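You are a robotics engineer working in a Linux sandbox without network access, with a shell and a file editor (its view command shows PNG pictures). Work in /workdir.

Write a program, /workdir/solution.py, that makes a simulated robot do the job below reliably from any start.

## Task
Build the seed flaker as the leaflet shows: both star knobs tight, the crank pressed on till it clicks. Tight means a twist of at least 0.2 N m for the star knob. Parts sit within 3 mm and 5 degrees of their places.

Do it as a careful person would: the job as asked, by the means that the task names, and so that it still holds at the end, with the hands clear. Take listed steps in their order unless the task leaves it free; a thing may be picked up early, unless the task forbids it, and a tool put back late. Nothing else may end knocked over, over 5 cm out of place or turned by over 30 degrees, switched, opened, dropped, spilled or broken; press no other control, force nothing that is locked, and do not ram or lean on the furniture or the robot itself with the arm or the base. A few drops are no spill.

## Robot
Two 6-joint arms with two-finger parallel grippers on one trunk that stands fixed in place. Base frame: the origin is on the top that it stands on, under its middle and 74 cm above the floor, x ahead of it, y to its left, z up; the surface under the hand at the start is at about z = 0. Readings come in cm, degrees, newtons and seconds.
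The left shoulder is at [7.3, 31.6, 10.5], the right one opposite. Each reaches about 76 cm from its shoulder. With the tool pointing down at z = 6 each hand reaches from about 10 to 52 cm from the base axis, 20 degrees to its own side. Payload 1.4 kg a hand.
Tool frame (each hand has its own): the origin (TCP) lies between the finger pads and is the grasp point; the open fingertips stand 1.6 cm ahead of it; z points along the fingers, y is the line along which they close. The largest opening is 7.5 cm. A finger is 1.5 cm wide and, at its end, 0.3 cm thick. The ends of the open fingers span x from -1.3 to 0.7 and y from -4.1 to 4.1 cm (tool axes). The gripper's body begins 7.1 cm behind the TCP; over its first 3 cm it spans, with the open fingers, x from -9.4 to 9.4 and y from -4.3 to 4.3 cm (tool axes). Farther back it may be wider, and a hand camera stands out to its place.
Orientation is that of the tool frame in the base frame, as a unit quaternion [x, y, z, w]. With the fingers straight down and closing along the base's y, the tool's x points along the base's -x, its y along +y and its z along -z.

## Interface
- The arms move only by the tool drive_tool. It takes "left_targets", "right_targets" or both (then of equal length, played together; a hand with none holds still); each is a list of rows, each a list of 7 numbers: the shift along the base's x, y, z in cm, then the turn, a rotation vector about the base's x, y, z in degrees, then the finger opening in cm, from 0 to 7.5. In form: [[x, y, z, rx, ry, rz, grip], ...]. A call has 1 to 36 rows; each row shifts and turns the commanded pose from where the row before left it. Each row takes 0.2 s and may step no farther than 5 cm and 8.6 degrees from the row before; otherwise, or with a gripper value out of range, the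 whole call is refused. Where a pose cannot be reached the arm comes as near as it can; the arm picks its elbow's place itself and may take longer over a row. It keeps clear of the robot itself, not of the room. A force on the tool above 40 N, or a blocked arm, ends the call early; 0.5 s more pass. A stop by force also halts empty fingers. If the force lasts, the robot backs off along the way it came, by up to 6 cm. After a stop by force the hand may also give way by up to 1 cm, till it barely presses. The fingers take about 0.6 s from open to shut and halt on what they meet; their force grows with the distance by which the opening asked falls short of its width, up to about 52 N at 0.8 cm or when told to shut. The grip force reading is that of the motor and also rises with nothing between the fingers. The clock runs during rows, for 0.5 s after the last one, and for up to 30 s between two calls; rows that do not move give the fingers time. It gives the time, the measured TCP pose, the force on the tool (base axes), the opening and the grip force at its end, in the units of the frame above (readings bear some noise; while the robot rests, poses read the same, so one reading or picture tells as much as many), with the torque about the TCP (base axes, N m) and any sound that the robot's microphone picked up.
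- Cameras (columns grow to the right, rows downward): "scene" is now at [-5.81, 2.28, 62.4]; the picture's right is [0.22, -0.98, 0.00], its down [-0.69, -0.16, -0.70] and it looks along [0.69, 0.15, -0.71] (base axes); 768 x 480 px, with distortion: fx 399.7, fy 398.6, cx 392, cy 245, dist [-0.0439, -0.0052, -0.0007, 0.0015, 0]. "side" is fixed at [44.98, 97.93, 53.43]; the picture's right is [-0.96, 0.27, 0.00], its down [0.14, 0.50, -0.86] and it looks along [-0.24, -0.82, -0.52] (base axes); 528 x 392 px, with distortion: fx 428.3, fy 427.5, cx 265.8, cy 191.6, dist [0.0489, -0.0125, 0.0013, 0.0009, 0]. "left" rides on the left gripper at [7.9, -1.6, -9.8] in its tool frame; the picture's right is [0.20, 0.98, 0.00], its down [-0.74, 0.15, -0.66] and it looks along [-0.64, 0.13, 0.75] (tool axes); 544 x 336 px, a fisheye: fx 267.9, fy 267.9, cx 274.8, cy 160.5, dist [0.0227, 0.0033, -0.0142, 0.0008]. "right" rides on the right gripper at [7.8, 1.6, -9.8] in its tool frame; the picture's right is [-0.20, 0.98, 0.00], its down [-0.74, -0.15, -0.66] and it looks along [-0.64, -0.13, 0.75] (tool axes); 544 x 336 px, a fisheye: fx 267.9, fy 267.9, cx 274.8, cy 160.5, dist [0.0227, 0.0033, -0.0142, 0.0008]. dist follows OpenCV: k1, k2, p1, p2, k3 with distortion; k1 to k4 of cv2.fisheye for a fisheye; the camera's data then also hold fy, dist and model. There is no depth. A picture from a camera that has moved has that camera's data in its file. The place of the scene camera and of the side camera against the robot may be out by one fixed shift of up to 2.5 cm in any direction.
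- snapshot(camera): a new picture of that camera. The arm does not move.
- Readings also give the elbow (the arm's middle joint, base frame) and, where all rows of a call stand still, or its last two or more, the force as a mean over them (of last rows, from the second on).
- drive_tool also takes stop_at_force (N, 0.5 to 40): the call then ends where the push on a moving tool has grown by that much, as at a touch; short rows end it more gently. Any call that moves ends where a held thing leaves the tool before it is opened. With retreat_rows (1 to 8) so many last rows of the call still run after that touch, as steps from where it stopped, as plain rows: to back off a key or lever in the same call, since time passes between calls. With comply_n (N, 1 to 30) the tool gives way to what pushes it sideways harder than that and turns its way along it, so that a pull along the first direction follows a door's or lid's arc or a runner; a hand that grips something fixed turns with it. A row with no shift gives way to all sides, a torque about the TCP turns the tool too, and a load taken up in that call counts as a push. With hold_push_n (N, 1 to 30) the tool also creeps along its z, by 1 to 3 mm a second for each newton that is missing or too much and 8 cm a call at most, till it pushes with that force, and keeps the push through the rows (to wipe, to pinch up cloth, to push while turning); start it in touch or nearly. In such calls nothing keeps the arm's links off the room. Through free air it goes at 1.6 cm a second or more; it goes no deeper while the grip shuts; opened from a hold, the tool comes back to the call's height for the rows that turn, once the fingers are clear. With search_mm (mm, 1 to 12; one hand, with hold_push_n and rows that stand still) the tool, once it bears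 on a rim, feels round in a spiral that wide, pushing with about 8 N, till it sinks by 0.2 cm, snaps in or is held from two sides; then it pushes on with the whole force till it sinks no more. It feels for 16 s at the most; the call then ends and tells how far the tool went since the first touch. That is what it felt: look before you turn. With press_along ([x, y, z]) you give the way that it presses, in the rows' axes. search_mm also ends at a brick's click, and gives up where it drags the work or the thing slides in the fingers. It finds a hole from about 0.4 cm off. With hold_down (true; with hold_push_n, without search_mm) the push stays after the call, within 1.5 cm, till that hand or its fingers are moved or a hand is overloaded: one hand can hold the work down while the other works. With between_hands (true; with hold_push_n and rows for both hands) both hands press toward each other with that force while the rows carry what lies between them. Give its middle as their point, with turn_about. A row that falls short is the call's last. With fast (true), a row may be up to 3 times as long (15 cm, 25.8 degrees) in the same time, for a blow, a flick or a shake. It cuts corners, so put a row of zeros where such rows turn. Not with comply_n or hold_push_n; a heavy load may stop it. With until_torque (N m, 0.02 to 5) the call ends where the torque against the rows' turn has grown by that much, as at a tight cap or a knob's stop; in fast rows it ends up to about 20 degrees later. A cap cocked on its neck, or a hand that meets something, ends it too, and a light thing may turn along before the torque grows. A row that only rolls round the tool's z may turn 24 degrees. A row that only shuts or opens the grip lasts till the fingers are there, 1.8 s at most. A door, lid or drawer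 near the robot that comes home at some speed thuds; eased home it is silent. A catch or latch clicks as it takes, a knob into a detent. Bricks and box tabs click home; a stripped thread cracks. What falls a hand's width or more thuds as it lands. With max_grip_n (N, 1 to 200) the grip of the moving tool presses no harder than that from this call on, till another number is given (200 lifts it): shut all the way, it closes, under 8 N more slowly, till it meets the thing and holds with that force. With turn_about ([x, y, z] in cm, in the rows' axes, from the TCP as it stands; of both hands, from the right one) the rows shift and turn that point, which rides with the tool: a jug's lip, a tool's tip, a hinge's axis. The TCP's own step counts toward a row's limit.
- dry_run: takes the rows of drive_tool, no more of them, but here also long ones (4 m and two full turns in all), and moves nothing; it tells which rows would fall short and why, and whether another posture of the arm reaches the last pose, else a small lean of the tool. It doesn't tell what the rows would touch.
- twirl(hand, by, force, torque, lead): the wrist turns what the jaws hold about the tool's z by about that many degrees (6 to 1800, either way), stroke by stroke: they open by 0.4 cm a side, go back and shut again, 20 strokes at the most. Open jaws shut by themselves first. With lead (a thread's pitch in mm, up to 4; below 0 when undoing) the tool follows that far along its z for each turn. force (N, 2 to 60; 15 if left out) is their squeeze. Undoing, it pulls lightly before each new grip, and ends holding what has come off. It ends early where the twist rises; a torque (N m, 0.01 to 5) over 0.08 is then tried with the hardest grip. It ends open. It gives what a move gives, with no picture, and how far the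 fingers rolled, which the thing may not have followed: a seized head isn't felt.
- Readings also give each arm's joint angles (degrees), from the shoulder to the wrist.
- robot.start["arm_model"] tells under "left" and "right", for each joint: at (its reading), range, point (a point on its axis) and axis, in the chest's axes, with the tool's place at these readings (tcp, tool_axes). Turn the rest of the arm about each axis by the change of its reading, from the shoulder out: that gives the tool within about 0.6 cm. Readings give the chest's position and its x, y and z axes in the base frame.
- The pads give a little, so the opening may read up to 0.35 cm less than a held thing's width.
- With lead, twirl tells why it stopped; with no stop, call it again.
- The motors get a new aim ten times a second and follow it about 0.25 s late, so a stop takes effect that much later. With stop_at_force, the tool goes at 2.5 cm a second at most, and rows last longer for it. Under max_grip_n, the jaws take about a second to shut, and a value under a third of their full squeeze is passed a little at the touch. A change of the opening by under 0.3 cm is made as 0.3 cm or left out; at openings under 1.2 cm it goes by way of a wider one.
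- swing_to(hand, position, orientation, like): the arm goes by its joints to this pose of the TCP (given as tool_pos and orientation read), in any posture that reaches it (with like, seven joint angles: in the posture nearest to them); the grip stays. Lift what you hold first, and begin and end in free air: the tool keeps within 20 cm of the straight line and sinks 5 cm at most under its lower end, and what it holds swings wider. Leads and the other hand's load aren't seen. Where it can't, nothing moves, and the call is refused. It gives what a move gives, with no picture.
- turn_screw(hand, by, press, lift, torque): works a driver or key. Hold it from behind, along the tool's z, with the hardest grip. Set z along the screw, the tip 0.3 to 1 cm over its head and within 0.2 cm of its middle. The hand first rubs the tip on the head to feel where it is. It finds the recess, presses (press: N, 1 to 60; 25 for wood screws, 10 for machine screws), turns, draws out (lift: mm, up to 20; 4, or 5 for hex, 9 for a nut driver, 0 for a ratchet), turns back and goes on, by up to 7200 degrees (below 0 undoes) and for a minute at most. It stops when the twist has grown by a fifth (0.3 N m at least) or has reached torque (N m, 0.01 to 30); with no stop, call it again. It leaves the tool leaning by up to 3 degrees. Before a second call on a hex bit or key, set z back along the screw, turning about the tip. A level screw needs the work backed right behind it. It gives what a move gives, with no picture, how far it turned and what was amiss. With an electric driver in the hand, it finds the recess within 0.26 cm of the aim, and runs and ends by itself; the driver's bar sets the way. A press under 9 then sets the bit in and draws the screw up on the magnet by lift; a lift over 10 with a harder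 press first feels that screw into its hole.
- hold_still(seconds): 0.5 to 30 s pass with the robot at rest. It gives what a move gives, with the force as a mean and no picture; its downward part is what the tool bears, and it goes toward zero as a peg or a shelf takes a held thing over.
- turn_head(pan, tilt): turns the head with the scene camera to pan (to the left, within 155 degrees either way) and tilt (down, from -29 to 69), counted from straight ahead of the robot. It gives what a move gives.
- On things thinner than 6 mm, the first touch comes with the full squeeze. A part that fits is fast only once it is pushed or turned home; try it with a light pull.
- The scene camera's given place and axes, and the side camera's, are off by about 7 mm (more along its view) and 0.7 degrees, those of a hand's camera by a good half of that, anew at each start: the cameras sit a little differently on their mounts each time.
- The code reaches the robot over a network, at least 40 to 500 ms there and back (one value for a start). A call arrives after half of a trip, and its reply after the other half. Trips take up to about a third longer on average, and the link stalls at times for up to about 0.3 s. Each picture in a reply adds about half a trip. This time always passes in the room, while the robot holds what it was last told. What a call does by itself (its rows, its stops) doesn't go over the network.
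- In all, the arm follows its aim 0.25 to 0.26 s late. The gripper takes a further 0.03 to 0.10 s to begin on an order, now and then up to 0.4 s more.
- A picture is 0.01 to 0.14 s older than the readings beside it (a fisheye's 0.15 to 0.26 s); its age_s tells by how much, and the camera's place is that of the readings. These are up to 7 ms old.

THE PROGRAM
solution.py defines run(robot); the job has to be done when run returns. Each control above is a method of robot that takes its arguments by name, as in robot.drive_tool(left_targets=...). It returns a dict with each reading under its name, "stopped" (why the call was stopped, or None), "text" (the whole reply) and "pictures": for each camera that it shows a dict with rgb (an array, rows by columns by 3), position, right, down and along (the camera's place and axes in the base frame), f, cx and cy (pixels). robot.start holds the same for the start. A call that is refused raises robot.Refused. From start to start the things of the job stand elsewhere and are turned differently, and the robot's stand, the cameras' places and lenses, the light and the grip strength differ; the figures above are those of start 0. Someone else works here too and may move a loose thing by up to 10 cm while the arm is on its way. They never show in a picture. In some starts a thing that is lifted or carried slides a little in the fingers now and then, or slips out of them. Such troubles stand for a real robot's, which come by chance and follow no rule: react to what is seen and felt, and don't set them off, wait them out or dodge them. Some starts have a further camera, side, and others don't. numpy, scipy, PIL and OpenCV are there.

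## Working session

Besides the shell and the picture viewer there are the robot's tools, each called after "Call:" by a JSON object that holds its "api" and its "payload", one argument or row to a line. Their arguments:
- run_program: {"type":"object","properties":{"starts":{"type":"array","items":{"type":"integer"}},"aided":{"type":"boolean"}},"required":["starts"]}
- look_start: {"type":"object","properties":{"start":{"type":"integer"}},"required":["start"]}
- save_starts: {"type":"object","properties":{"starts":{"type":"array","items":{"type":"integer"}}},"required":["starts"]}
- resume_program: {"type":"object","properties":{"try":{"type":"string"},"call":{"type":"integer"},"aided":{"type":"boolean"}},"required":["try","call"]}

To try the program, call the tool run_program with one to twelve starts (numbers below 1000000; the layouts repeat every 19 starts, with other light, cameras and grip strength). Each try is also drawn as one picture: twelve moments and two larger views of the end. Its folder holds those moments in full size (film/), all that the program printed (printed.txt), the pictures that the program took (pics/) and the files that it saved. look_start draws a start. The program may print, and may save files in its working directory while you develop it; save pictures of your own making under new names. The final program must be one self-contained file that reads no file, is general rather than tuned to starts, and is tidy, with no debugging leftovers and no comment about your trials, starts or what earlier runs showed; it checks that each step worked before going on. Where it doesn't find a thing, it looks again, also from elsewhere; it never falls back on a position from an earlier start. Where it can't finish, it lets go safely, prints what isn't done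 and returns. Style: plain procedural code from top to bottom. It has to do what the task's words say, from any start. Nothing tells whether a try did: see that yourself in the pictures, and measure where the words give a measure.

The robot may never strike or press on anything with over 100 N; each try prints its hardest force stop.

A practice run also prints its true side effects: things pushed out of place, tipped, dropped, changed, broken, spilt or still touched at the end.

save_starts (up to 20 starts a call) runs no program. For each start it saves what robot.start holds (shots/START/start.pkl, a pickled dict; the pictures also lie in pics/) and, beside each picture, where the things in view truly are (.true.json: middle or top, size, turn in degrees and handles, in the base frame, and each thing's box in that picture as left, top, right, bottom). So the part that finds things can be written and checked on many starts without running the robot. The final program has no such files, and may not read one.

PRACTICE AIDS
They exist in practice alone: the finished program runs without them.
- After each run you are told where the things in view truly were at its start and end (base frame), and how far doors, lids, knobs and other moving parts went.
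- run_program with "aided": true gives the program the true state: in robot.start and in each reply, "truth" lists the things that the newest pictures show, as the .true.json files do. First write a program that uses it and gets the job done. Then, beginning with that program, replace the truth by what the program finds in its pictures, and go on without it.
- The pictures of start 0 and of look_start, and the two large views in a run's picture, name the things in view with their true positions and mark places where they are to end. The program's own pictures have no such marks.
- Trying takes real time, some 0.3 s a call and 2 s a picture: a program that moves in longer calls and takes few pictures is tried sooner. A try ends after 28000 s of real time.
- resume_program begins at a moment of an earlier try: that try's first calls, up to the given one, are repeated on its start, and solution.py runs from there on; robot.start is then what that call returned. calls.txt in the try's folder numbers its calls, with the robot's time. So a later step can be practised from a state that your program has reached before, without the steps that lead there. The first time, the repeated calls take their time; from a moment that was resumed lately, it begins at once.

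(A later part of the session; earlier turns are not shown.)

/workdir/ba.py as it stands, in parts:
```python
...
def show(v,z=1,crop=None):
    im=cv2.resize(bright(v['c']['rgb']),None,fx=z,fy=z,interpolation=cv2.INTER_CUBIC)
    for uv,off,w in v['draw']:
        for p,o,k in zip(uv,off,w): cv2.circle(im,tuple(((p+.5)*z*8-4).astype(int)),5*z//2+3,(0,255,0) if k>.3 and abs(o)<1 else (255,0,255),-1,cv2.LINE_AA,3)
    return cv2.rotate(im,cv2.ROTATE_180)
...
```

View /workdir/runs/046_start62/film.png

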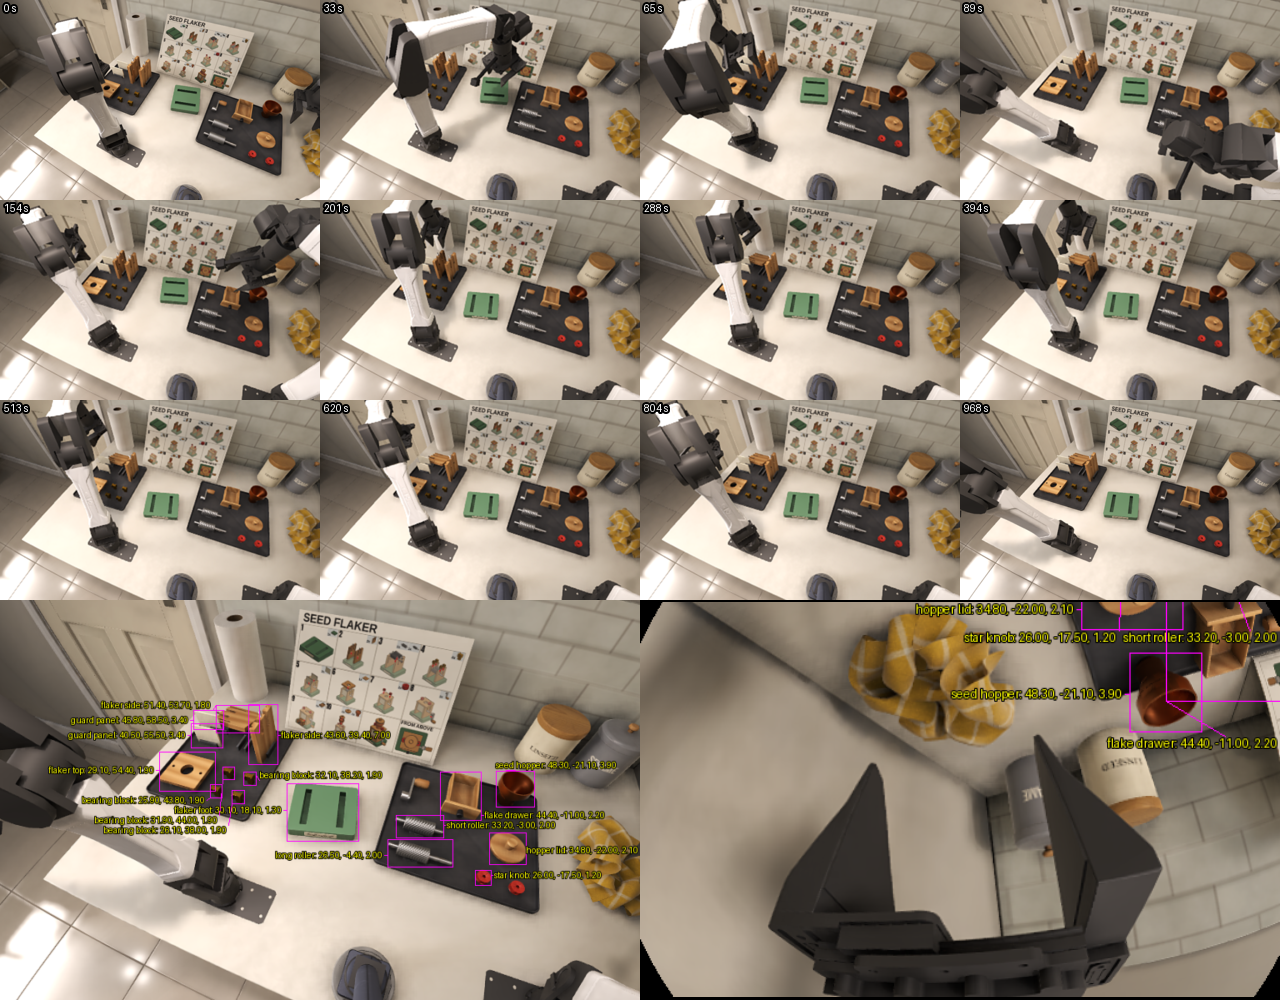

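View /workdir/runs/046_start63/film.png

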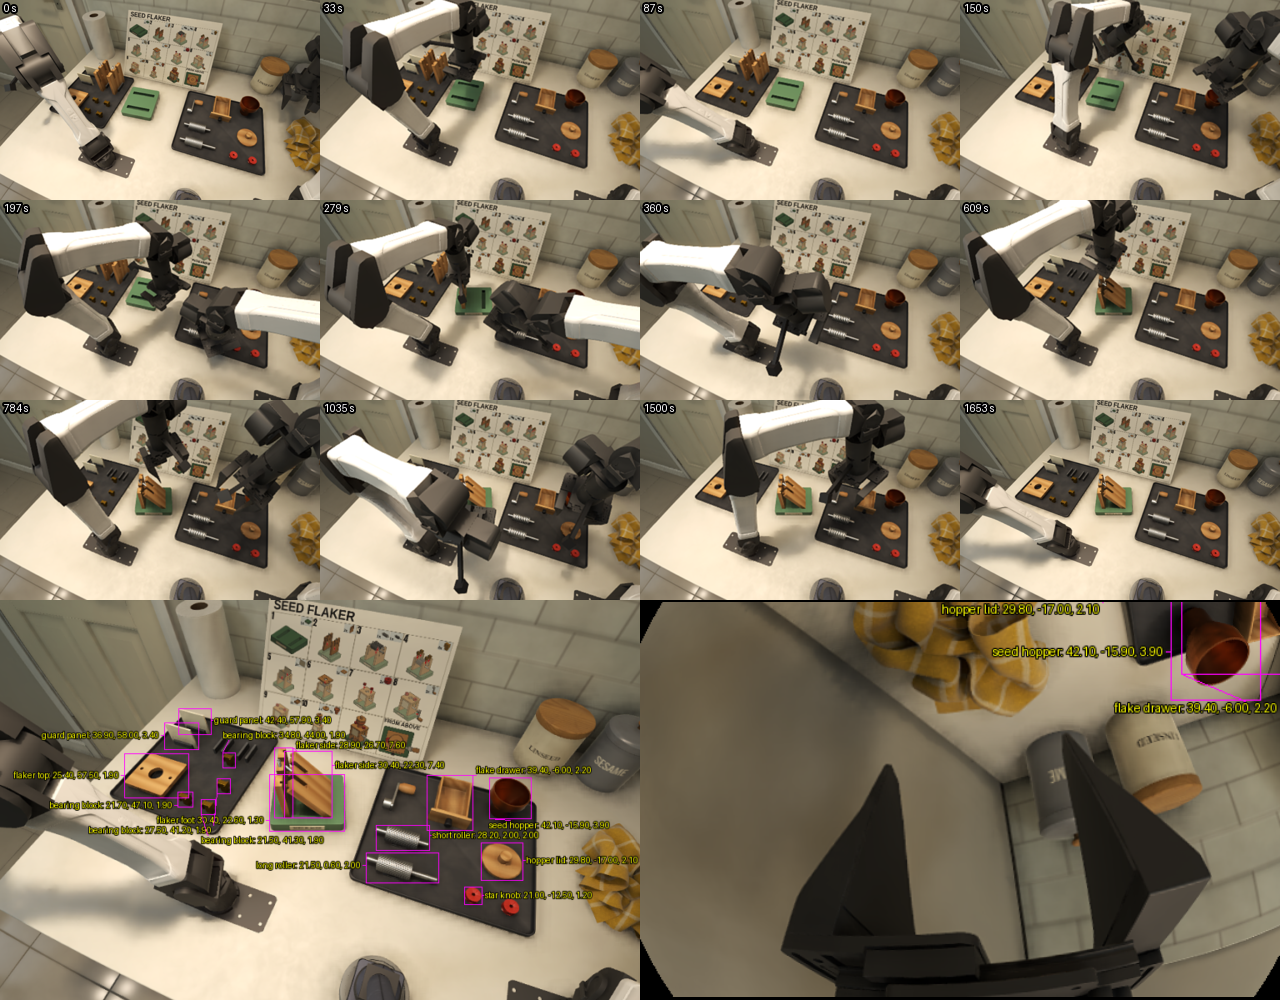

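View /workdir/runs/046_start70/film.png

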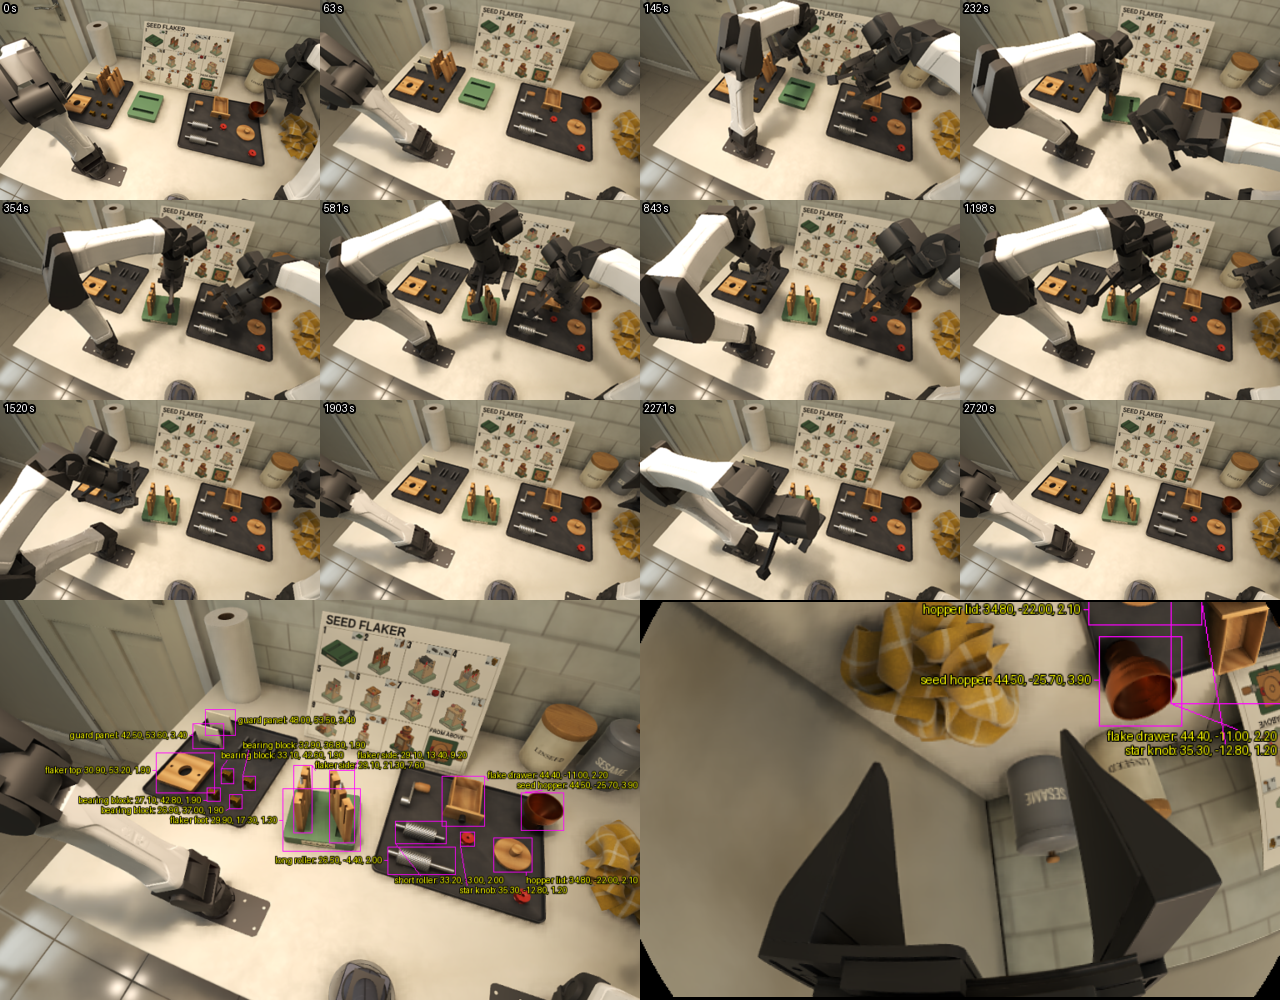

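```bash
cd /workdir && cat show.py; ls runs/046_start70/pics | grep png | tr '\n' ' ' | cut -c1-1500; echo; ls runs/046_start63/pics | grep png | tr '\n' ' ' | cut -c1-1000; echo; sed -n 50,135p runs/046_start70/calls.txt | tr '\n' ';'; cat harness.py
```

```text
import sys,glob,harness,flaker as F,dbg,cv2,numpy as np
# show.py run n1 n2 ... [names]: overlays, with the state of the next saved picture when asked with +
run=sorted(glob.glob(f"runs/{sys.argv[1]}*"),key=len)[0];ims=[]
names=[a for a in sys.argv[2:] if not a.isdigit()]
for n in [a for a in sys.argv[2:] if a.isdigit()]:
    p=harness.load(F,f'{run}/st/{int(n):04d}.pkl')
    raw=cv2.resize(dbg.bright(p.lens['rgb']),None,fx=1.5,fy=1.5,interpolation=cv2.INTER_CUBIC)
    if p.camera!='scene': raw=cv2.rotate(raw,cv2.ROTATE_180)
    if names and names[0]!='raw':
        F.WORLD.found|=set(names)
        for k in names: print(n,k,F.track(p,k))
    im=cv2.resize(dbg.overlay(p,None,3),(816,504),interpolation=cv2.INTER_AREA)
    ims.append(np.hstack([cv2.resize(raw,(816,504)),im]) if 'raw' not in names else cv2.resize(raw,(816,504)))
if 'raw' in names:
    ims+=[ims[0]*0]*(len(ims)%2);ims=[np.hstack(ims[i:i+2]) for i in range(0,len(ims),2)]
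cv2.imwrite('v/show.jpg',np.vstack(ims))
000_left.png 000_right.png 000_scene.png 000_side.png 005_scene.png 010_left.png 013_left.png 017_left.png 020_left.png 026_right.png 029_right.png 032_right.png 035_left.png 037_left.png 040_left.png 043_left.png 045_right.png 049_left.png 052_left.png 068_left.png 070_left.png 077_left.png 079_right.png 083_left.png 084_right.png 092_left.png 093_right.png 095_left.png 097_left.png 105_left.png 107_right.png 110_left.png 111_right.png 114_right.png 120_right.png 122_left.png 123_right.png 125_right.png 131_right.png 133_left.png 134_right.png 141_right.png 145_right.png 148_left.png 149_right.png 160_right.png 164_right.png 166_left.png 167_right.png 169_right.png 174_right.png 176_left.png 177_right.png 179_right.png 183_right.png 186_left.png 187_right.png 189_right.png 193_right.png 195_left.png 196_right.png 198_right.png 203_right.png 205_left.png 206_right.png 208_right.png 212_right.png 214_left.png 215_right.png 217_right.png 226_left.png 229_left.png 231_left.png 233_left.png 236_left.png 239_right.png 242_right.png 244_right.png 247_left.png 249_left.png 251_left.png 254_left.png 256_left.png 259_left.png 261_left.png 268_left.png 271_left.png 275_left.png 277_right.png 280_right.png 282_right.png 285_right.png 287_right.png 289_left.png 291_left.png 294_left.png 297_left.png 299_left.png 301_left.png 304_left.png 307_left.png 315_left.png 317_left.png 319_left.png 321_left.png 325_left.png 327_left.png 329_left.png 333_right.png 335_right.png 337_right.png 339_ri

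000_left.png 000_right.png 000_scene.png 000_side.png 005_scene.png 010_left.png 015_left.png 020_left.png 023_left.png 027_right.png 030_right.png 033_right.png 036_left.png 039_left.png 042_left.png 044_left.png 047_left.png 050_left.png 052_right.png 055_left.png 057_left.png 072_left.png 074_left.png 077_left.png 079_left.png 081_left.png 087_left.png 090_right.png 093_left.png 094_right.png 100_left.png 101_right.png 103_left.png 110_left.png 118_left.png 121_left.png 124_left.png 126_left.png 129_left.png 131_left.png 133_left.png 137_left.png 143_right.png 145_right.png 147_right.png 151_left.png 153_left.png 155_left.png 158_left.png 160_left.png 162_left.png 169_left.png 171_left.png 174_left.png 177_right.png 179_right.png 181_right.png 184_left.png 186_left.png 189_left.png 191_left.png 193_left.png 195_left.png 197_left.png 200_left.png 203_left.png 205_left.png 207_left.png 214_left.png 216_left.png 219_left.png 222_left.png 224_left.png 226_right.png 229_right.png 231_rig

50 185.4 s drive_tool;51 185.5 s snapshot;52 191.8 s drive_tool;53 191.9 s snapshot;54 194.9 s drive_tool;55 196.0 s drive_tool;56 197.6 s drive_tool;57 206.1 s drive_tool;58 206.1 s snapshot;59 212.4 s drive_tool;60 212.5 s snapshot;61 219.3 s drive_tool;62 221.7 s drive_tool;63 221.9 s snapshot;64 222.1 s snapshot;65 224.6 s drive_tool;66 227.0 s drive_tool;67 228.8 s drive_tool;68 230.8 s drive_tool;69 231.8 s drive_tool;70 233.3 s drive_tool;71 233.4 s snapshot;72 233.6 s snapshot;73 239.1 s drive_tool;74 239.2 s snapshot;75 241.7 s drive_tool;76 241.8 s snapshot;77 244.7 s drive_tool;78 245.6 s drive_tool;79 247.2 s drive_tool;80 251.8 s drive_tool;81 257.9 s drive_tool;82 258.0 s snapshot;83 262.9 s drive_tool;84 263.0 s snapshot;85 268.9 s drive_tool;86 271.2 s drive_tool;87 271.3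 s snapshot;88 271.6 s snapshot;89 273.6 s drive_tool;90 273.7 s snapshot;91 275.3 s drive_tool;92 282.8 s drive_tool;93 285.9 s drive_tool;94 290.7 s drive_tool;95 290.8 s snapshot;96 293.4 s drive_tool;97 293.4 s snapshot;98 293.7 s snapshot;99 295.6 s drive_tool;100 295.7 s snapshot;101 297.1 s drive_tool;102 301.3 s drive_tool;103 304.3 s drive_tool;104 309.4 s drive_tool;105 309.4 s snapshot;106 312.0 s drive_tool;107 312.1 s snapshot;108 312.3 s snapshot;109 315.0 s drive_tool;110 317.4 s drive_tool;111 319.8 s drive_tool;112 322.1 s drive_tool;113 323.9 s drive_tool;114 324.0 s snapshot;115 325.4 s drive_tool;116 327.8 s drive_tool;117 331.6 s drive_tool;118 331.6 s snapshot;119 334.3 s drive_tool;120 334.3 s snapshot;121 334.8 s snapshot;122 337.5 s drive_tool;123 339.9 s drive_tool;124 342.2 s drive_tool;125 344.6 s drive_tool;126 347.0 s drive_tool;127 349.4 s drive_tool;128 351.8 s drive_tool;129 354.1 s drive_tool;130 355.9 s drive_tool;131 356.0 s snapshot;132 357.4 s drive_tool;133 359.7 s drive_tool;134 363.6 s drive_tool;135 363.7 s snapshot;"""Development wrapper: logs calls and pictures, keeps checkpoints."""
import sys,os,pickle,time,copy
sys.path.insert(0,'/workdir')
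import numpy as np, cv2
np.set_printoptions(precision=2,suppress=True,linewidth=170)
LOST=2
class Spy:
    def __init__(s,robot,F,n0=0):
        s.r=robot;s.start=robot.start;s.Refused=robot.Refused;s.n=n0;s.F=F;s.log=open('log.txt','w');s.t0=time.time();s.tr=0;s.rec=[]
    def __getattr__(s,k):
        def f(**a):
            t=time.time();o=getattr(s.r,k)(**a);s.n+=1;s.tr+=time.time()-t
            if k=='drive_tool':
                W=s.F.WORLD;s.rec.append((s.n,{h:(s.F.joints_for(W.arms[h],W.arms[h].aim),s.F.joints_for(W.arms[h],s.F.read_tool(o,h)),W.arms[h].holds,o[h+'_wrist_force'],o[h+'_wrist_torque']) for h in('left','right') if h+'_targets' in a},sys._getframe(3).f_code.co_name));pickle.dump(s.rec,open('rec.pkl','wb'))
            if k=='dry_run': pass
            elif k=='snapshot':
                s.say('pic',a['camera'])
            else:
                hs=[h for h in('left','right') if h+'_targets' in a or a.get('hand')==h]
                s.say(k,{x:(len(y) if 'targets' in x else y) for x,y in a.items()},'t=%.0f'%o['time'],*[(o[h+'_tool_pos'],o[h+'_wrist_force'],o[h+'_grip_width']) for h in hs],o['stopped'] or '',
                      {x:y for x,y in o.items() if not x.startswith(('left_','right_','chest','head')) and 'allow a turn' not in x and x not in('time','stopped','text','pictures','truth')} or '')
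            return o
        return f
    def say(s,*a): print(s.n,*a,file=s.log,flush=True)
def state(F): return {k:v for k,v in vars(F.WORLD).items() if k not in('robot','reply')}
def attach(robot,F,resume=None,keep=True):
    n0=0
    if resume:
        n0,st=pickle.load(open(resume,'rb'))
    spy=Spy(robot,F,n0);os.makedirs('st',exist_ok=True)
    dev=F.developed
    def developed(camera,raw):
        p=dev(camera,raw);p.n=spy.n
        if keep: pickle.dump((camera,{**raw,'rgb':cv2.imencode('.png',raw['rgb'])[1]},state(F)),open('st/%04d.pkl'%spy.n,'wb'))
        return p
    F.developed=developed
    me=F.measure
    def measure(p,name,slip=0):
        f=me(p,name,slip)
        if f is not None and sys._getframe(1).f_code.co_name=='track':
            spy.say('   ',name,'wide' if np.ndim(slip) else '','q%.2f c%.2f s%.0f a%.0f'%(f.quality,f.colour,f.surprise,f.amount),'' if f.good else 'BAD')
        return f
    F.measure=measure
    gl=F.glance
    def glance(hand,names):
        o=gl(hand,names);spy.say('saw',{k:v if v is None else bool(v) for k,v in o.items()});return o
    F.glance=glance
    def check(tag):
        pickle.dump((spy.n,state(F)),open('ck_%s.pkl'%tag.replace(' ','_'),'wb'));spy.say('CHECK',tag)
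    spy.check=check;F.log=spy.say
    if resume:
        vars(F.WORLD).update(st,robot=spy)
    return spy
def load(F,fn):
    camera,raw,st=pickle.load(open(fn,'rb'));raw['rgb']=cv2.imdecode(raw['rgb'],1);vars(F.WORLD).update(st)
    return F.developed(camera,raw)
SETS=[['side 1','block 2','panel 2','knob 1','hopper'],['side 2','long roller','panel 1','crank','lid'],['short roller','block 1','top','knob 2','drawer'],
      ['side 1','block 3','panel 1','crank','lid'],['long roller','block 4','top','knob 1','drawer','hopper'],['side 2','block 1','panel 2','knob 2','drawer','lid']]
def slot():
    for i in range(999):
        try: os.mkdir('/workdir/v/slot%d'%i);return i
        except FileExistsError: pass
def dropper(r,F,names):
    """Lets each of these parts fall once, early in its carry."""
    names=list(names);r.say('DROPS',names)
    def drive_tool(**a):
        real=Spy.__getattr__(r,'drive_tool')
        for h in F.HANDS:
            rows=a.get(h+'_targets');n=F.WORLD.arms[h].holds
            if rows and n in names and len(rows)>11 and rows[0][6]==0:
                names.remove(n);w=min(7.5,F.WORLD.arms[h].width+2.5)
                rows=[list(x) for x in rows[:7]]+[[0]*6+[0]]*3
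                for x in rows[3:7]: x[6]=w
                rows[7]=[0]*6+[w]
                o=real(**{h+'_targets':rows});o=real(**{h+'_targets':[[0]*7]});o['stopped']='dropped on purpose';F.WORLD.adrift.add(h);return o
        return real(**a)
    r.drive_tool=drive_tool
def full(robot,F,resume=None,drops=False):
    """Runs the job with logs, and a checkpoint after each step and each mishap."""
    import traceback
    cv2.setNumThreads(1)
    r=attach(robot,F,resume);drops and dropper(r,F,SETS[slot()%len(SETS)] if drops is True else drops);per=F.persist;rec=F.recover;c0=time.process_time()
    def persist(step,*a,**k):
        if resume and (step is F.survey or (a and a[0] in F.WORLD.seats) or (step is F.slide_foot and 'foot' in F.WORLD.seats)): return
        try: per(step,*a,**k)
        except (F.Trouble,RuntimeError) as e:
            if not(drops and a and F.kind_of(a[0]) in('block','panel','knob','crank','drawer')): raise
            r.say('TROUBLE SKIP',a[0],e);fails.clear();r.check("skip "+a[0]);rec(False)
            for h in F.HANDS:
                if F.WORLD.arms[h].holds: F.put_aside(h)
            return
        r.check(str(a[0]) if a else step.__name__)
        r.say('TIME wall %.0f robot %.0f cpu %.0f'%(time.time()-r.t0,r.tr,time.process_time()-c0))
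    def recover(afresh):
        r.check("t%d"%r.n);rec(afresh)
    lf=F.look_for;fails=[]
    def look_for(*a,**k):
        try: return lf(*a,**k)
        except F.Trouble:
            fails.append(a)
            if len(fails)>=LOST: raise RuntimeError('lost')
            raise
    F.persist=persist;F.recover=recover;F.look_for=look_for
    if resume: F.begin=lambda r:None
    try: F.run(r)
    except Exception: print(traceback.format_exc()[-600:]);r.check('crash');r.say('TROUBLE crash',traceback.format_exc()[-300:].replace('\n',' '))
    print(r.n,'calls, wall %.0f cpu %.0f'%(time.time()-r.t0,time.process_time()-c0))
```

```bash
cd /workdir && cat > pics.py <<'E'
import sys,glob,cv2,numpy as np
run=sorted(glob.glob(f"runs/{sys.argv[1]}*"),key=len)[0];ims=[]
for n in sys.argv[2:]:
    f=glob.glob(f'{run}/pics/{int(n):03d}_*.png')[0];im=cv2.imread(f)
    if 'scene' not in f: im=cv2.rotate(im,cv2.ROTATE_180)
    im=cv2.resize(im,(544,336));im=np.clip(im*(200/np.percentile(im,90)),0,255).astype(np.uint8)
    cv2.putText(im,f.split('/')[-1][:-4],(4,16),0,0.55,(255,0,0),2);ims.append(im)
ims+=[ims[0]*0]*(-len(ims)%3)
cv2.imwrite('v/show.jpg',np.vstack([np.hstack(ims[i:i+3]) for i in range(0,len(ims),3)]))
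E
python3 pics.py 046_start70 49 52 68 70 95 97 105 107 110 111 122 123
```

```text
(no output)
```

View /workdir/v/show.jpg

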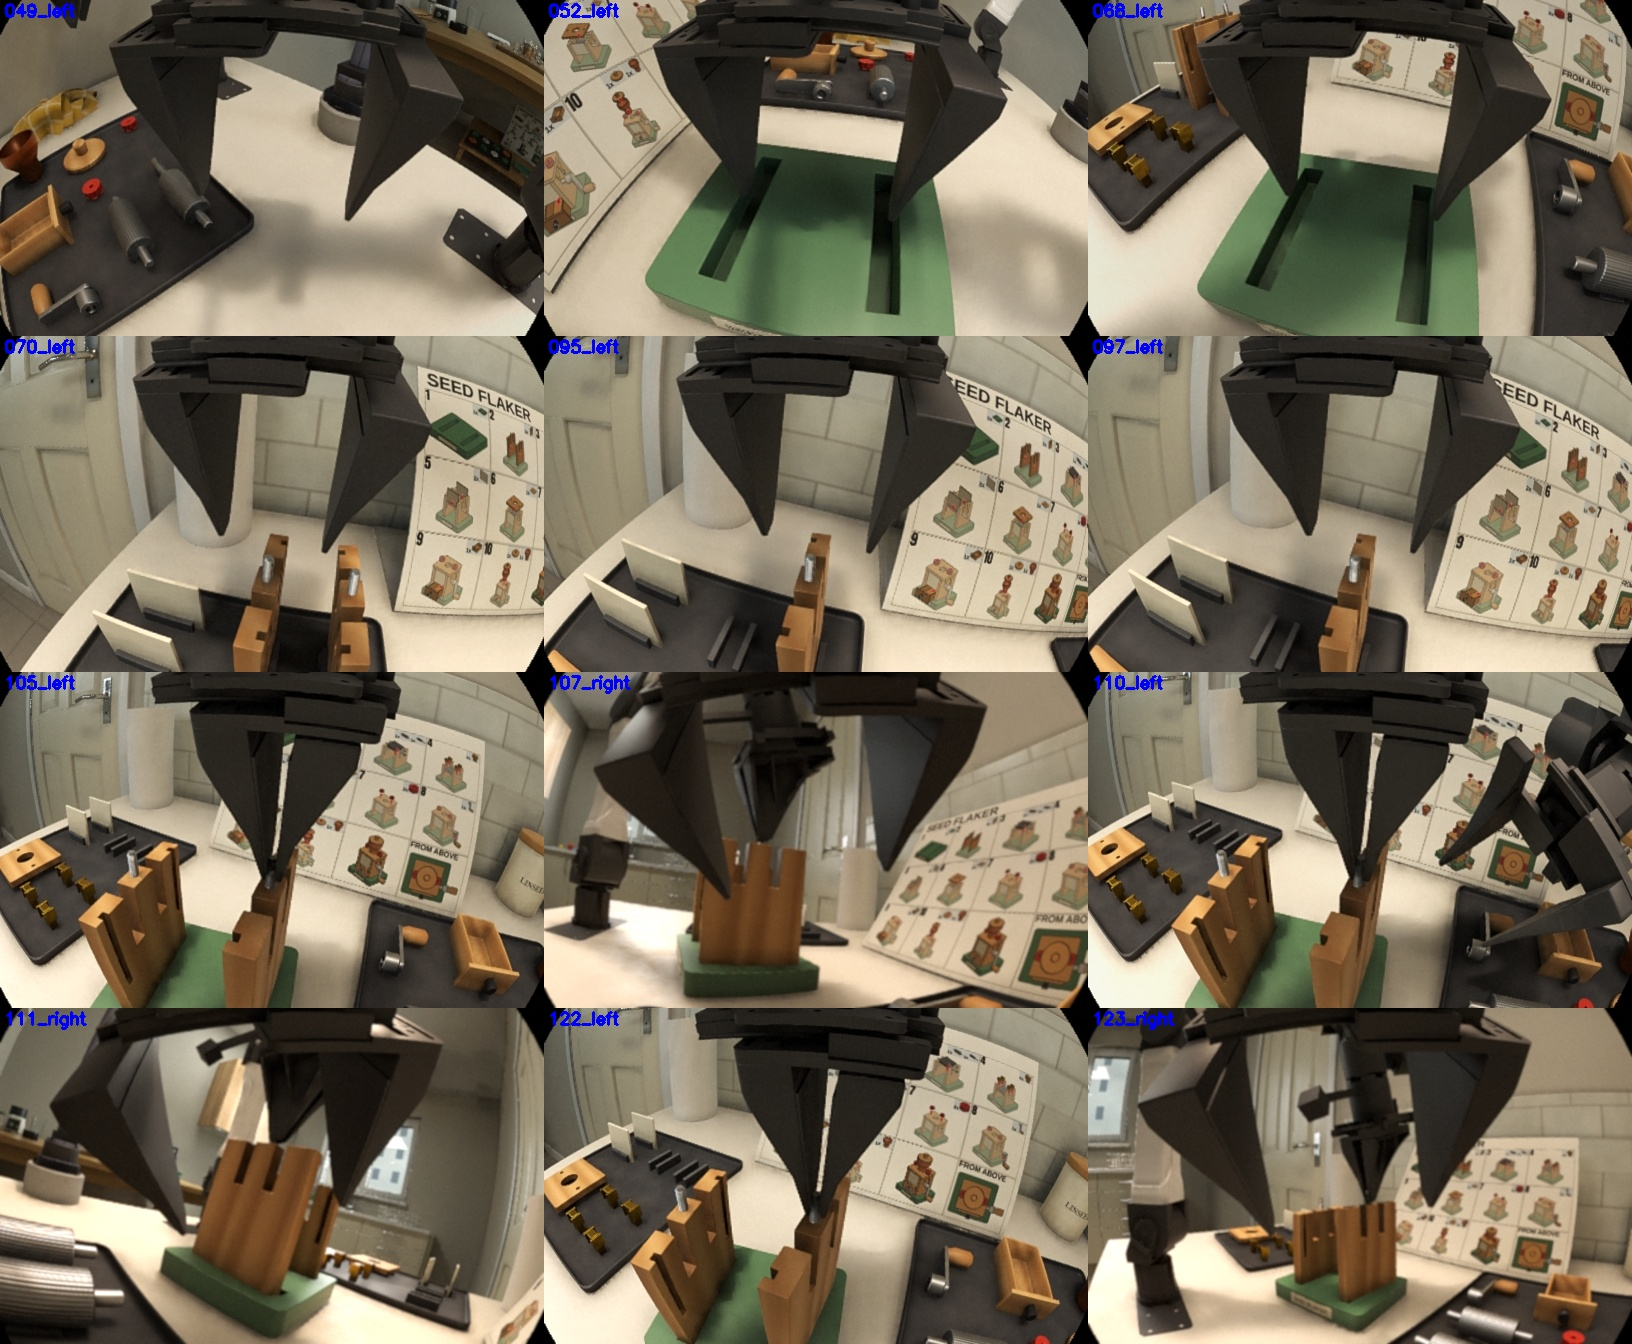

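```bash
cd /workdir && python3 pics.py 046_start63 103 110 118 121 124 126 129 131 133 137 143 151 && cp v/show.jpg v/a.jpg; python3 pics.py 046_start62 71 73 84 86 89 91 94 96 101 103 105 108; cat src/70_places.py
```

```text
# ----------------------------------------------------------------------------- grasps and places

def pinches(point, azimuth, width, spare, tilts, best=20, cost=0):
    """Grasps from above whose pads meet at point; spare is how much wider the fingers open for them."""
    return [SimpleNamespace(T=tool_at(point, azimuth + turn, tilt) @ at(z=-1), width=width, spare=spare,
                            cost=cost + abs(tilt - best) / 10, final=True) for turn, tilt in product((0, 180), tilts)]


def altered(grasp, **changes):
    return SimpleNamespace(**{**vars(grasp), **changes})


def all_round(grasps, turns):
    return [altered(grasp, T=at(yaw=turn) @ grasp.T) for grasp, turn in product(grasps, turns)]


CLOCK = range(0, 360, 30)
STROKE, THREAD, TIGHT = 110, 0.1, 0.34
GRASPS = {"foot": pinches((0, 0, 2.05), 90, 6.48, 1.0, (10, 20), 10),
          "side": [grasp for y in (0, -3, 3)
                   for grasp in pinches((0, y, 9.6), 90, 1.4, 2.2, (0, 10, 20, 30), 10, 2 * abs(y))],
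          "long": pinches((0, 0, 0.2), 0, 3.18, 1.6, (10, 20, 30)),
          "short": pinches((0, 0, 0.2), 0, 3.18, 1.6, (10, 20, 30)),
          "block": pinches((0, 0, 2.35), 90, 2.06, 1.6, (0, 10, 20, 30), 10),
          "panel": [grasp for x in (0, -1.2, 1.2)
                    for grasp in pinches((x, 0, 4.7), 0, 0.4, 2.2, (10, 20, 30, 40), 20, 5 * abs(x))],
          "top": all_round(pinches((3.3, 0, 0.7), 90, 3.8, 1.2, (10, 20, 30))
                           + pinches((0, 3.1, 0.7), 0, 3.4, 1.2, (10, 20, 30)), (0, 180)),
          "knob": all_round(pinches((0, 0, 1.0), 0, 2.55, 2.0, (10, 16), 10), CLOCK[:6]),
          "crank": pinches((1.8, 2.8, 0.3), 90, 0.49, 1.6, (0, 15, 30))
          + pinches((1.8, 2.8, -0.3), 90, 0.49, 1.6, (150, 165, 180), 160),
          "drawer": [grasp for x in (-1.6, 1.6) for grasp in pinches((x, -0.1, 2.9), 0, 1.0, 2.0, (0, 15, 30), 10)],
          "hopper": all_round(pinches((0, 3.4, 6.3), 0, 0.3, 2.2, (10, 20, 30, 40)), CLOCK),
          "lid": all_round(pinches((0, 0, 2.4), 0, 2.02, 2.2, (10, 20, 30, 40)), CLOCK[:6])}


CLASPS = {"side": [((0, s * 3.5, 9.3), ALONG_Y, 2.59, 0.6) for s in (-1, 1)]
          + [((0, s * 3.6, 3), ALONG_X, 1.4, 2) for s in (-1, 1)],
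          "block": [((0, 0, 0.45), ALONG_X, 1.38, 1.8), ((0, 0, 0.45), ALONG_Y, 0.98, 1.8), ((0, 0, 1.5), at(), 3, 1.6),
                    ((0, 0, 2.25), ALONG_X, 2.06, 1.6), ((0, 0, 2.25), ALONG_Y, 1.57, 1.6)],
          "panel": [((x, y, 3), at(), 6, 1.4) for x, y in product((-2.7, 2.7), (-0.4, -0.22, 0.22, 0.4))],
          "knob": [((0, 0, 0.85), at(yaw=turn) @ ALONG_X, 2.55, 2) for turn in CLOCK[:6]],
          "crank": [((1.8, 4.0, 0), at(), 1.8, 1.8)] + [(point, axis, 2.1, 1.8) for point, axis
                                                        in product(((4.0, 5.47, 0), (0.7, 0, 0)), (at(), ALONG_Y))],
          "drawer": [((0, 5, 1.7), ALONG_X, 6.4, 1.1), ((0, -1.7, 2.02), at(), 1.25, 1.8)]
          + [((s * 2.5, 5, 1.69), at(), 3.37, 1.8) for s in (-1, 1)],
          "hopper": [((0, 0, 1.7), at(yaw=turn) @ ALONG_X, 4.05, 1.8) for turn in CLOCK[:6]],
          "lid": [((0, 0, -0.1), at(yaw=turn) @ ALONG_X, 6.05, 1.4) for turn in CLOCK[:6]]}


@cache
def rescues(kind):
    """Grasps for a part that has fallen over, from all round the lines in CLASPS: (point, z along it, width, spare)."""
    grasps = [SimpleNamespace(T=at(*point) @ axis @ turned(z=angle) @ turned(x=flip) @ at(z=-1),
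                              width=width, spare=spare, cost=0, final=False)
              for (point, axis, width, spare), angle, flip
              in product(CLASPS.get(kind, []), range(0, 360, 10), (90, -90))]
    return [grasp for grasp in grasps
            if all(gap(*body, SHAPES[kind], at()) > 0.18 for body in gripper_bodies(grasp.T, grasp.width + 0.7))]


def pushes(name):
    """Poses of shut fingers that push a part along its way in: on the drawer's knob, else on the part's top."""
    top, grasps = shape_of(name)["points"][:, 2].max(), GRASPS[kind_of(name)]
    poses = [at(z=top - apply(grasp.T, 1.55 * UP)[2]) @ grasp.T for grasp in grasps]
    if name == "drawer":
        poses = [at(0, -2.5, 1.3) @ turned(x=back) @ tool_at((0, 0, 0), azimuth, tilt) @ at(z=-1.55)
                 for back, azimuth, tilt in product((20, 30), (0, 180), (-22, -12, 15))]
    return [altered(grasps[0], T=T, width=0, spare=0, cost=0) for T in poses]


def place(seats, holders, feelers, entry, slack=0.04, hover=0.25, way=UP, spare=1.0, short=0.0, bite=0.3):
    """Where a part belongs.

    seats: its equally good poses in the foot's frame. holders: the parts that take it.
    feelers: its points that have to go in first, and slack: how far aside they may be.
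    It comes in against way, goes in from entry on, waits hover before that and is let go short of its seat,
    by opening the fingers by spare.
    """
    return SimpleNamespace(seats=seats, holders=holders, feelers=np.array(feelers, float), entry=entry, slack=slack,
                           hover=hover, way=np.array(way, float), spare=spare, short=short, bite=bite)


def turns_of(seat, turns=(0, 180)):
    return [seat @ at(yaw=turn) for turn in turns]


def places_of_parts():
    sides, axle, middle = ["side 1", "side 2"], [(-SIDE_X, 0, 0), (SIDE_X, 0, 0)], [(0, 0, 0)]
    rear = [seat for lean in (0, 15) for seat in turns_of(at(0, NOTCH_Y, AXLE_HEIGHT) @ turned(x=lean))]
    front = [at(0, -NOTCH_Y, AXLE_HEIGHT) @ turned(x=lean) for lean in (25, 32)]
    places = {"short roller": place(rear, sides, axle, 3.92, 0.07, 1.4),
              "long roller": place(front, sides, axle, 3.92, 0.07, 1.4, spare=0.45, short=0.75),
              "top": place(turns_of(at(z=SIDE_TOP)), sides, axle, STUD_TIP - SIDE_TOP, 0.06, spare=0.8),
              "crank": place([at(6.5, -NOTCH_Y, AXLE_HEIGHT) @ turned(x=-turn) for turn in CLOCK],
                             ["long roller"], middle, 1.5, way=(1, 0, 0), spare=0.6),
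              "drawer": place([at(0, -4.8, FOOT_TOP)], sides, corners((-3.2, 3.2), [9.58], [0]), 9.58, 0.07, 0.4,
                              (0, -1, 0), 0.8, 4.4),
              "hopper": place(turns_of(at(z=PLATE_TOP - 0.8), CLOCK), ["top"], middle, 0.8, 0.05),
              "lid": place(turns_of(at(z=PLATE_TOP + 5.51), CLOCK), ["hopper"], middle, 0.69, 0.08)}
    for i, s in ((1, -1), (2, 1)):
        side = f"side {i}"
        places[side] = place([at(s * SIDE_X, 0, SLOT_FLOOR, 90 + 90 * s)], ["foot"],
                             corners((-0.7, 0.7), (-4.8, 4.8), [0]), FOOT_TOP - SLOT_FLOOR)
        places[f"panel {i}"] = place(turns_of(at(0, -s * GROOVE_Y, 6.5)), sides, corners((-3.7, 3.7), [0], [0]), 6.0)
        places[f"knob {i}"] = place(turns_of(at(s * SIDE_X, 0, PLATE_TOP), CLOCK), [side], middle,
                                    STUD_TIP - PLATE_TOP, bite=-0.3)
        for j, y in ((i, NOTCH_Y), (i + 2, -NOTCH_Y)):
            places[f"block {j}"] = place(turns_of(at(s * SIDE_X, y, SIDE_TOP - 3)), [side],
                                         corners((-0.7, 0.7), (-0.5, 0.5), [0]), 3.0, spare=0.8)
    return places


PLACES = places_of_parts()


def seat_pose(name, seat):
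    """Where that seat truly is, by the poses of the parts that make it up."""
    holders, points = PLACES[name].holders, apply(seat, PLACES[name].feelers)
    nearest = [min(holders, key=lambda holder: norm(WORLD.seats[holder][:3, 3] - point)) for point in points]
    mates = np.array([apply(relative(holder, "foot") @ inv(WORLD.seats[holder]), point)
                      for holder, point in zip(nearest, points)])
    arms = (points - points.mean(0)) * (1, 1, 0)
    yaw = np.cross(arms, mates - points)[:, 2].sum() / ((arms ** 2).sum() + 1e-6) / RAD
    return pose("foot") @ at(*mates.mean(0), yaw) @ frame(-points.mean(0)) @ seat


def outward(name, distance):
    """The shift that draws a part so far out of its seat."""
    return frame(pose("foot")[:3, :3] @ PLACES[name].way * distance)


def retreat(tool, distance):
    """The shift that draws open fingers off a part, as steeply upward as they allow."""
    way = UP - tool[2, 1] * tool[:3, 1]
    return frame(way / norm(way) * distance) if tool[2, 2] < -0.5 else frame(-tool[:3, 2] * distance)


def ease(hand, tools, elbow=0):
    """How comfortable the worst of these tool poses is; below zero if it won't do or bends the elbow too little."""
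    worst = 9
    for tool in tools:
        q = motors_for(hand, tool)
        if joint_margin(hand, q) < 3 or q[2] < elbow:
            return -1
        out = norm(tool[:2, 3] - WORLD.arms[hand].points[0, :2])
        worst = min(worst, min(joint_margin(hand, q), 15) / 5 + min(q[2], 60) / 20 - out / 15 + 5)
    return worst


def has_room(hand, tool, around, width, least):
    """Whether the hand, opened that wide, is clear at that pose; its tips may touch the floor."""
    room = clearances(hand, motors_for(hand, tool), around, width)
    return room[0] > -0.15 and room[1:].min() > least


def carries(name, start, goals, hands=HANDS, grasps=None):
    """The ways, best first, in which a hand can take a part from start, or from mid-air, to one of the goals.

    A goal is the poses that the part goes through there, the one where it is let go first.
    The more often a step has gone wrong, the more the order is left to chance.
    """
    options, spare = [], PLACES[name].spare
    for hand, grasp in product(hands, GRASPS[kind_of(name)] if grasps is None else grasps):
        taking, whim = 1, WORLD.dice.uniform(0, WORLD.mishaps)
        if start is not None:
            tool = start @ grasp.T
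            taking = ease(hand, [tool, at(z=5) @ tool]) * (1 - tool[2, 2]) / 2 if tool[2, 2] < -0.55 else -1
        for i, goal in enumerate(goals if taking > 0 else ()):
            tools = [T @ grasp.T for T in goal]
            putting = ease(hand, tools + [retreat(tools[0], 3) @ tools[0]], 50 * (goal[0] is not start))
            if putting > 0 and tools[0][2, 2] < 0.1:
                options.append((grasp.cost + whim - 0.5 * taking - putting, hand, grasp, i))
    arounds, clear = {hand: surroundings(hand, [name], []) for hand in hands}, {}
    for _, hand, grasp, i in sorted(options, key=lambda option: option[0]):
        if (hand, id(grasp)) not in clear:
            width = grasp.width + grasp.spare
            clear[hand, id(grasp)] = start is None or has_room(hand, start @ grasp.T, arounds[hand], width, 0.15)
        width = grasp.width + min(spare, grasp.spare)
        if clear[hand, id(grasp)] and all(has_room(hand, T @ grasp.T, arounds[hand], width, -0.06) for T in goals[i]):
            yield hand, grasp, i


def hands_gap(held, grasp):
    """How far two hands stay apart while one takes a part over from the other."""
    widths = (held.width + min(held.spare, 1), grasp.width), (held.width, grasp.width + grasp.spare)
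    return min(gap(*a, *b) for giving, taking in widths
               for a, b in product(gripper_bodies(held.T, giving), gripper_bodies(grasp.T, taking)))


def meeting_pose(name, giver, held, grasp):
    """A pose in mid-air at which both hands can hold the part with these grasps, or None."""
    taker, options = other(giver), []
    for _ in range(3000):
        T = frame(WORLD.dice.uniform((18, -12, 16), (38, 10, 30)), WORLD.dice.normal(0, 120, 3))
        tools = [T @ held.T, T @ grasp.T]
        if (tools[0][1, 2] < tools[1][1, 2]) == (giver == "left") and max(tool[2, 2] for tool in tools) < 0.3:
            options.append((min(ease(hand, [tool, tool @ at(z=-4.5)]) for hand, tool in zip((giver, taker), tools)), T))
    around = surroundings(giver, other_at=[])
    for comfort, T in sorted(options, key=lambda option: -option[0])[:25]:
        q = motors_for(giver, T @ held.T)
        if comfort > 0 and clearance(giver, q, around, held.width, (shape_of(name), inv(held.T))) > 3:
            if clearances(taker, motors_for(taker, T @ grasp.T), surroundings(taker, [name], [q]))[:-3].min() > 2:
                return T
    return None


def pass_for(name, giver, held, goals, known, least=0.3):
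    """A grasp with which the other hand can take the part over and bring it to a goal, and where; or None."""
    if giver not in known:
        known[giver] = list({id(grasp): grasp for _, grasp, _ in carries(name, None, goals, [other(giver)])}.values())
    key = giver, held.T.tobytes(), least
    if key not in known:
        ranked = sorted(((hands_gap(held, grasp), rank, grasp) for rank, grasp in enumerate(known[giver])),
                        key=lambda option: 0.02 * option[1] - min(option[0], 1))
        ways = ((grasp, meeting_pose(name, giver, held, grasp)) for room, _, grasp in ranked[:4] if room > least)
        known[key] = next((way for way in ways if way[1] is not None), None)
    return known[key]


def lifts(name, start, goals, known):
    """The hands and grasps to take a part from start so that it gets to a goal, if need be by way of the other hand."""
    for hand, grasp, _ in carries(name, start, goals):
        yield hand, grasp
    options = list(carries(name, start, [[start]], grasps=rescues(kind_of(name)))) if start[2, 2] < 0.9 else []
    for least, (hand, grasp, _) in product((0.8, 0.3), options):
        if pass_for(name, hand, grasp, goals, known, least):
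            yield hand, grasp


def seat_goals(name):
    spot = PLACES[name]
    goals = [[outward(name, out) @ seat_pose(name, seat)
              for out in (spot.short, spot.entry + (1.5 if spot.way[2] else 3))]
             for seat in spot.seats]
    return [goal + [goal[0] @ at(yaw=-STROKE)] for goal in goals] if kind_of(name) == "knob" else goals
```

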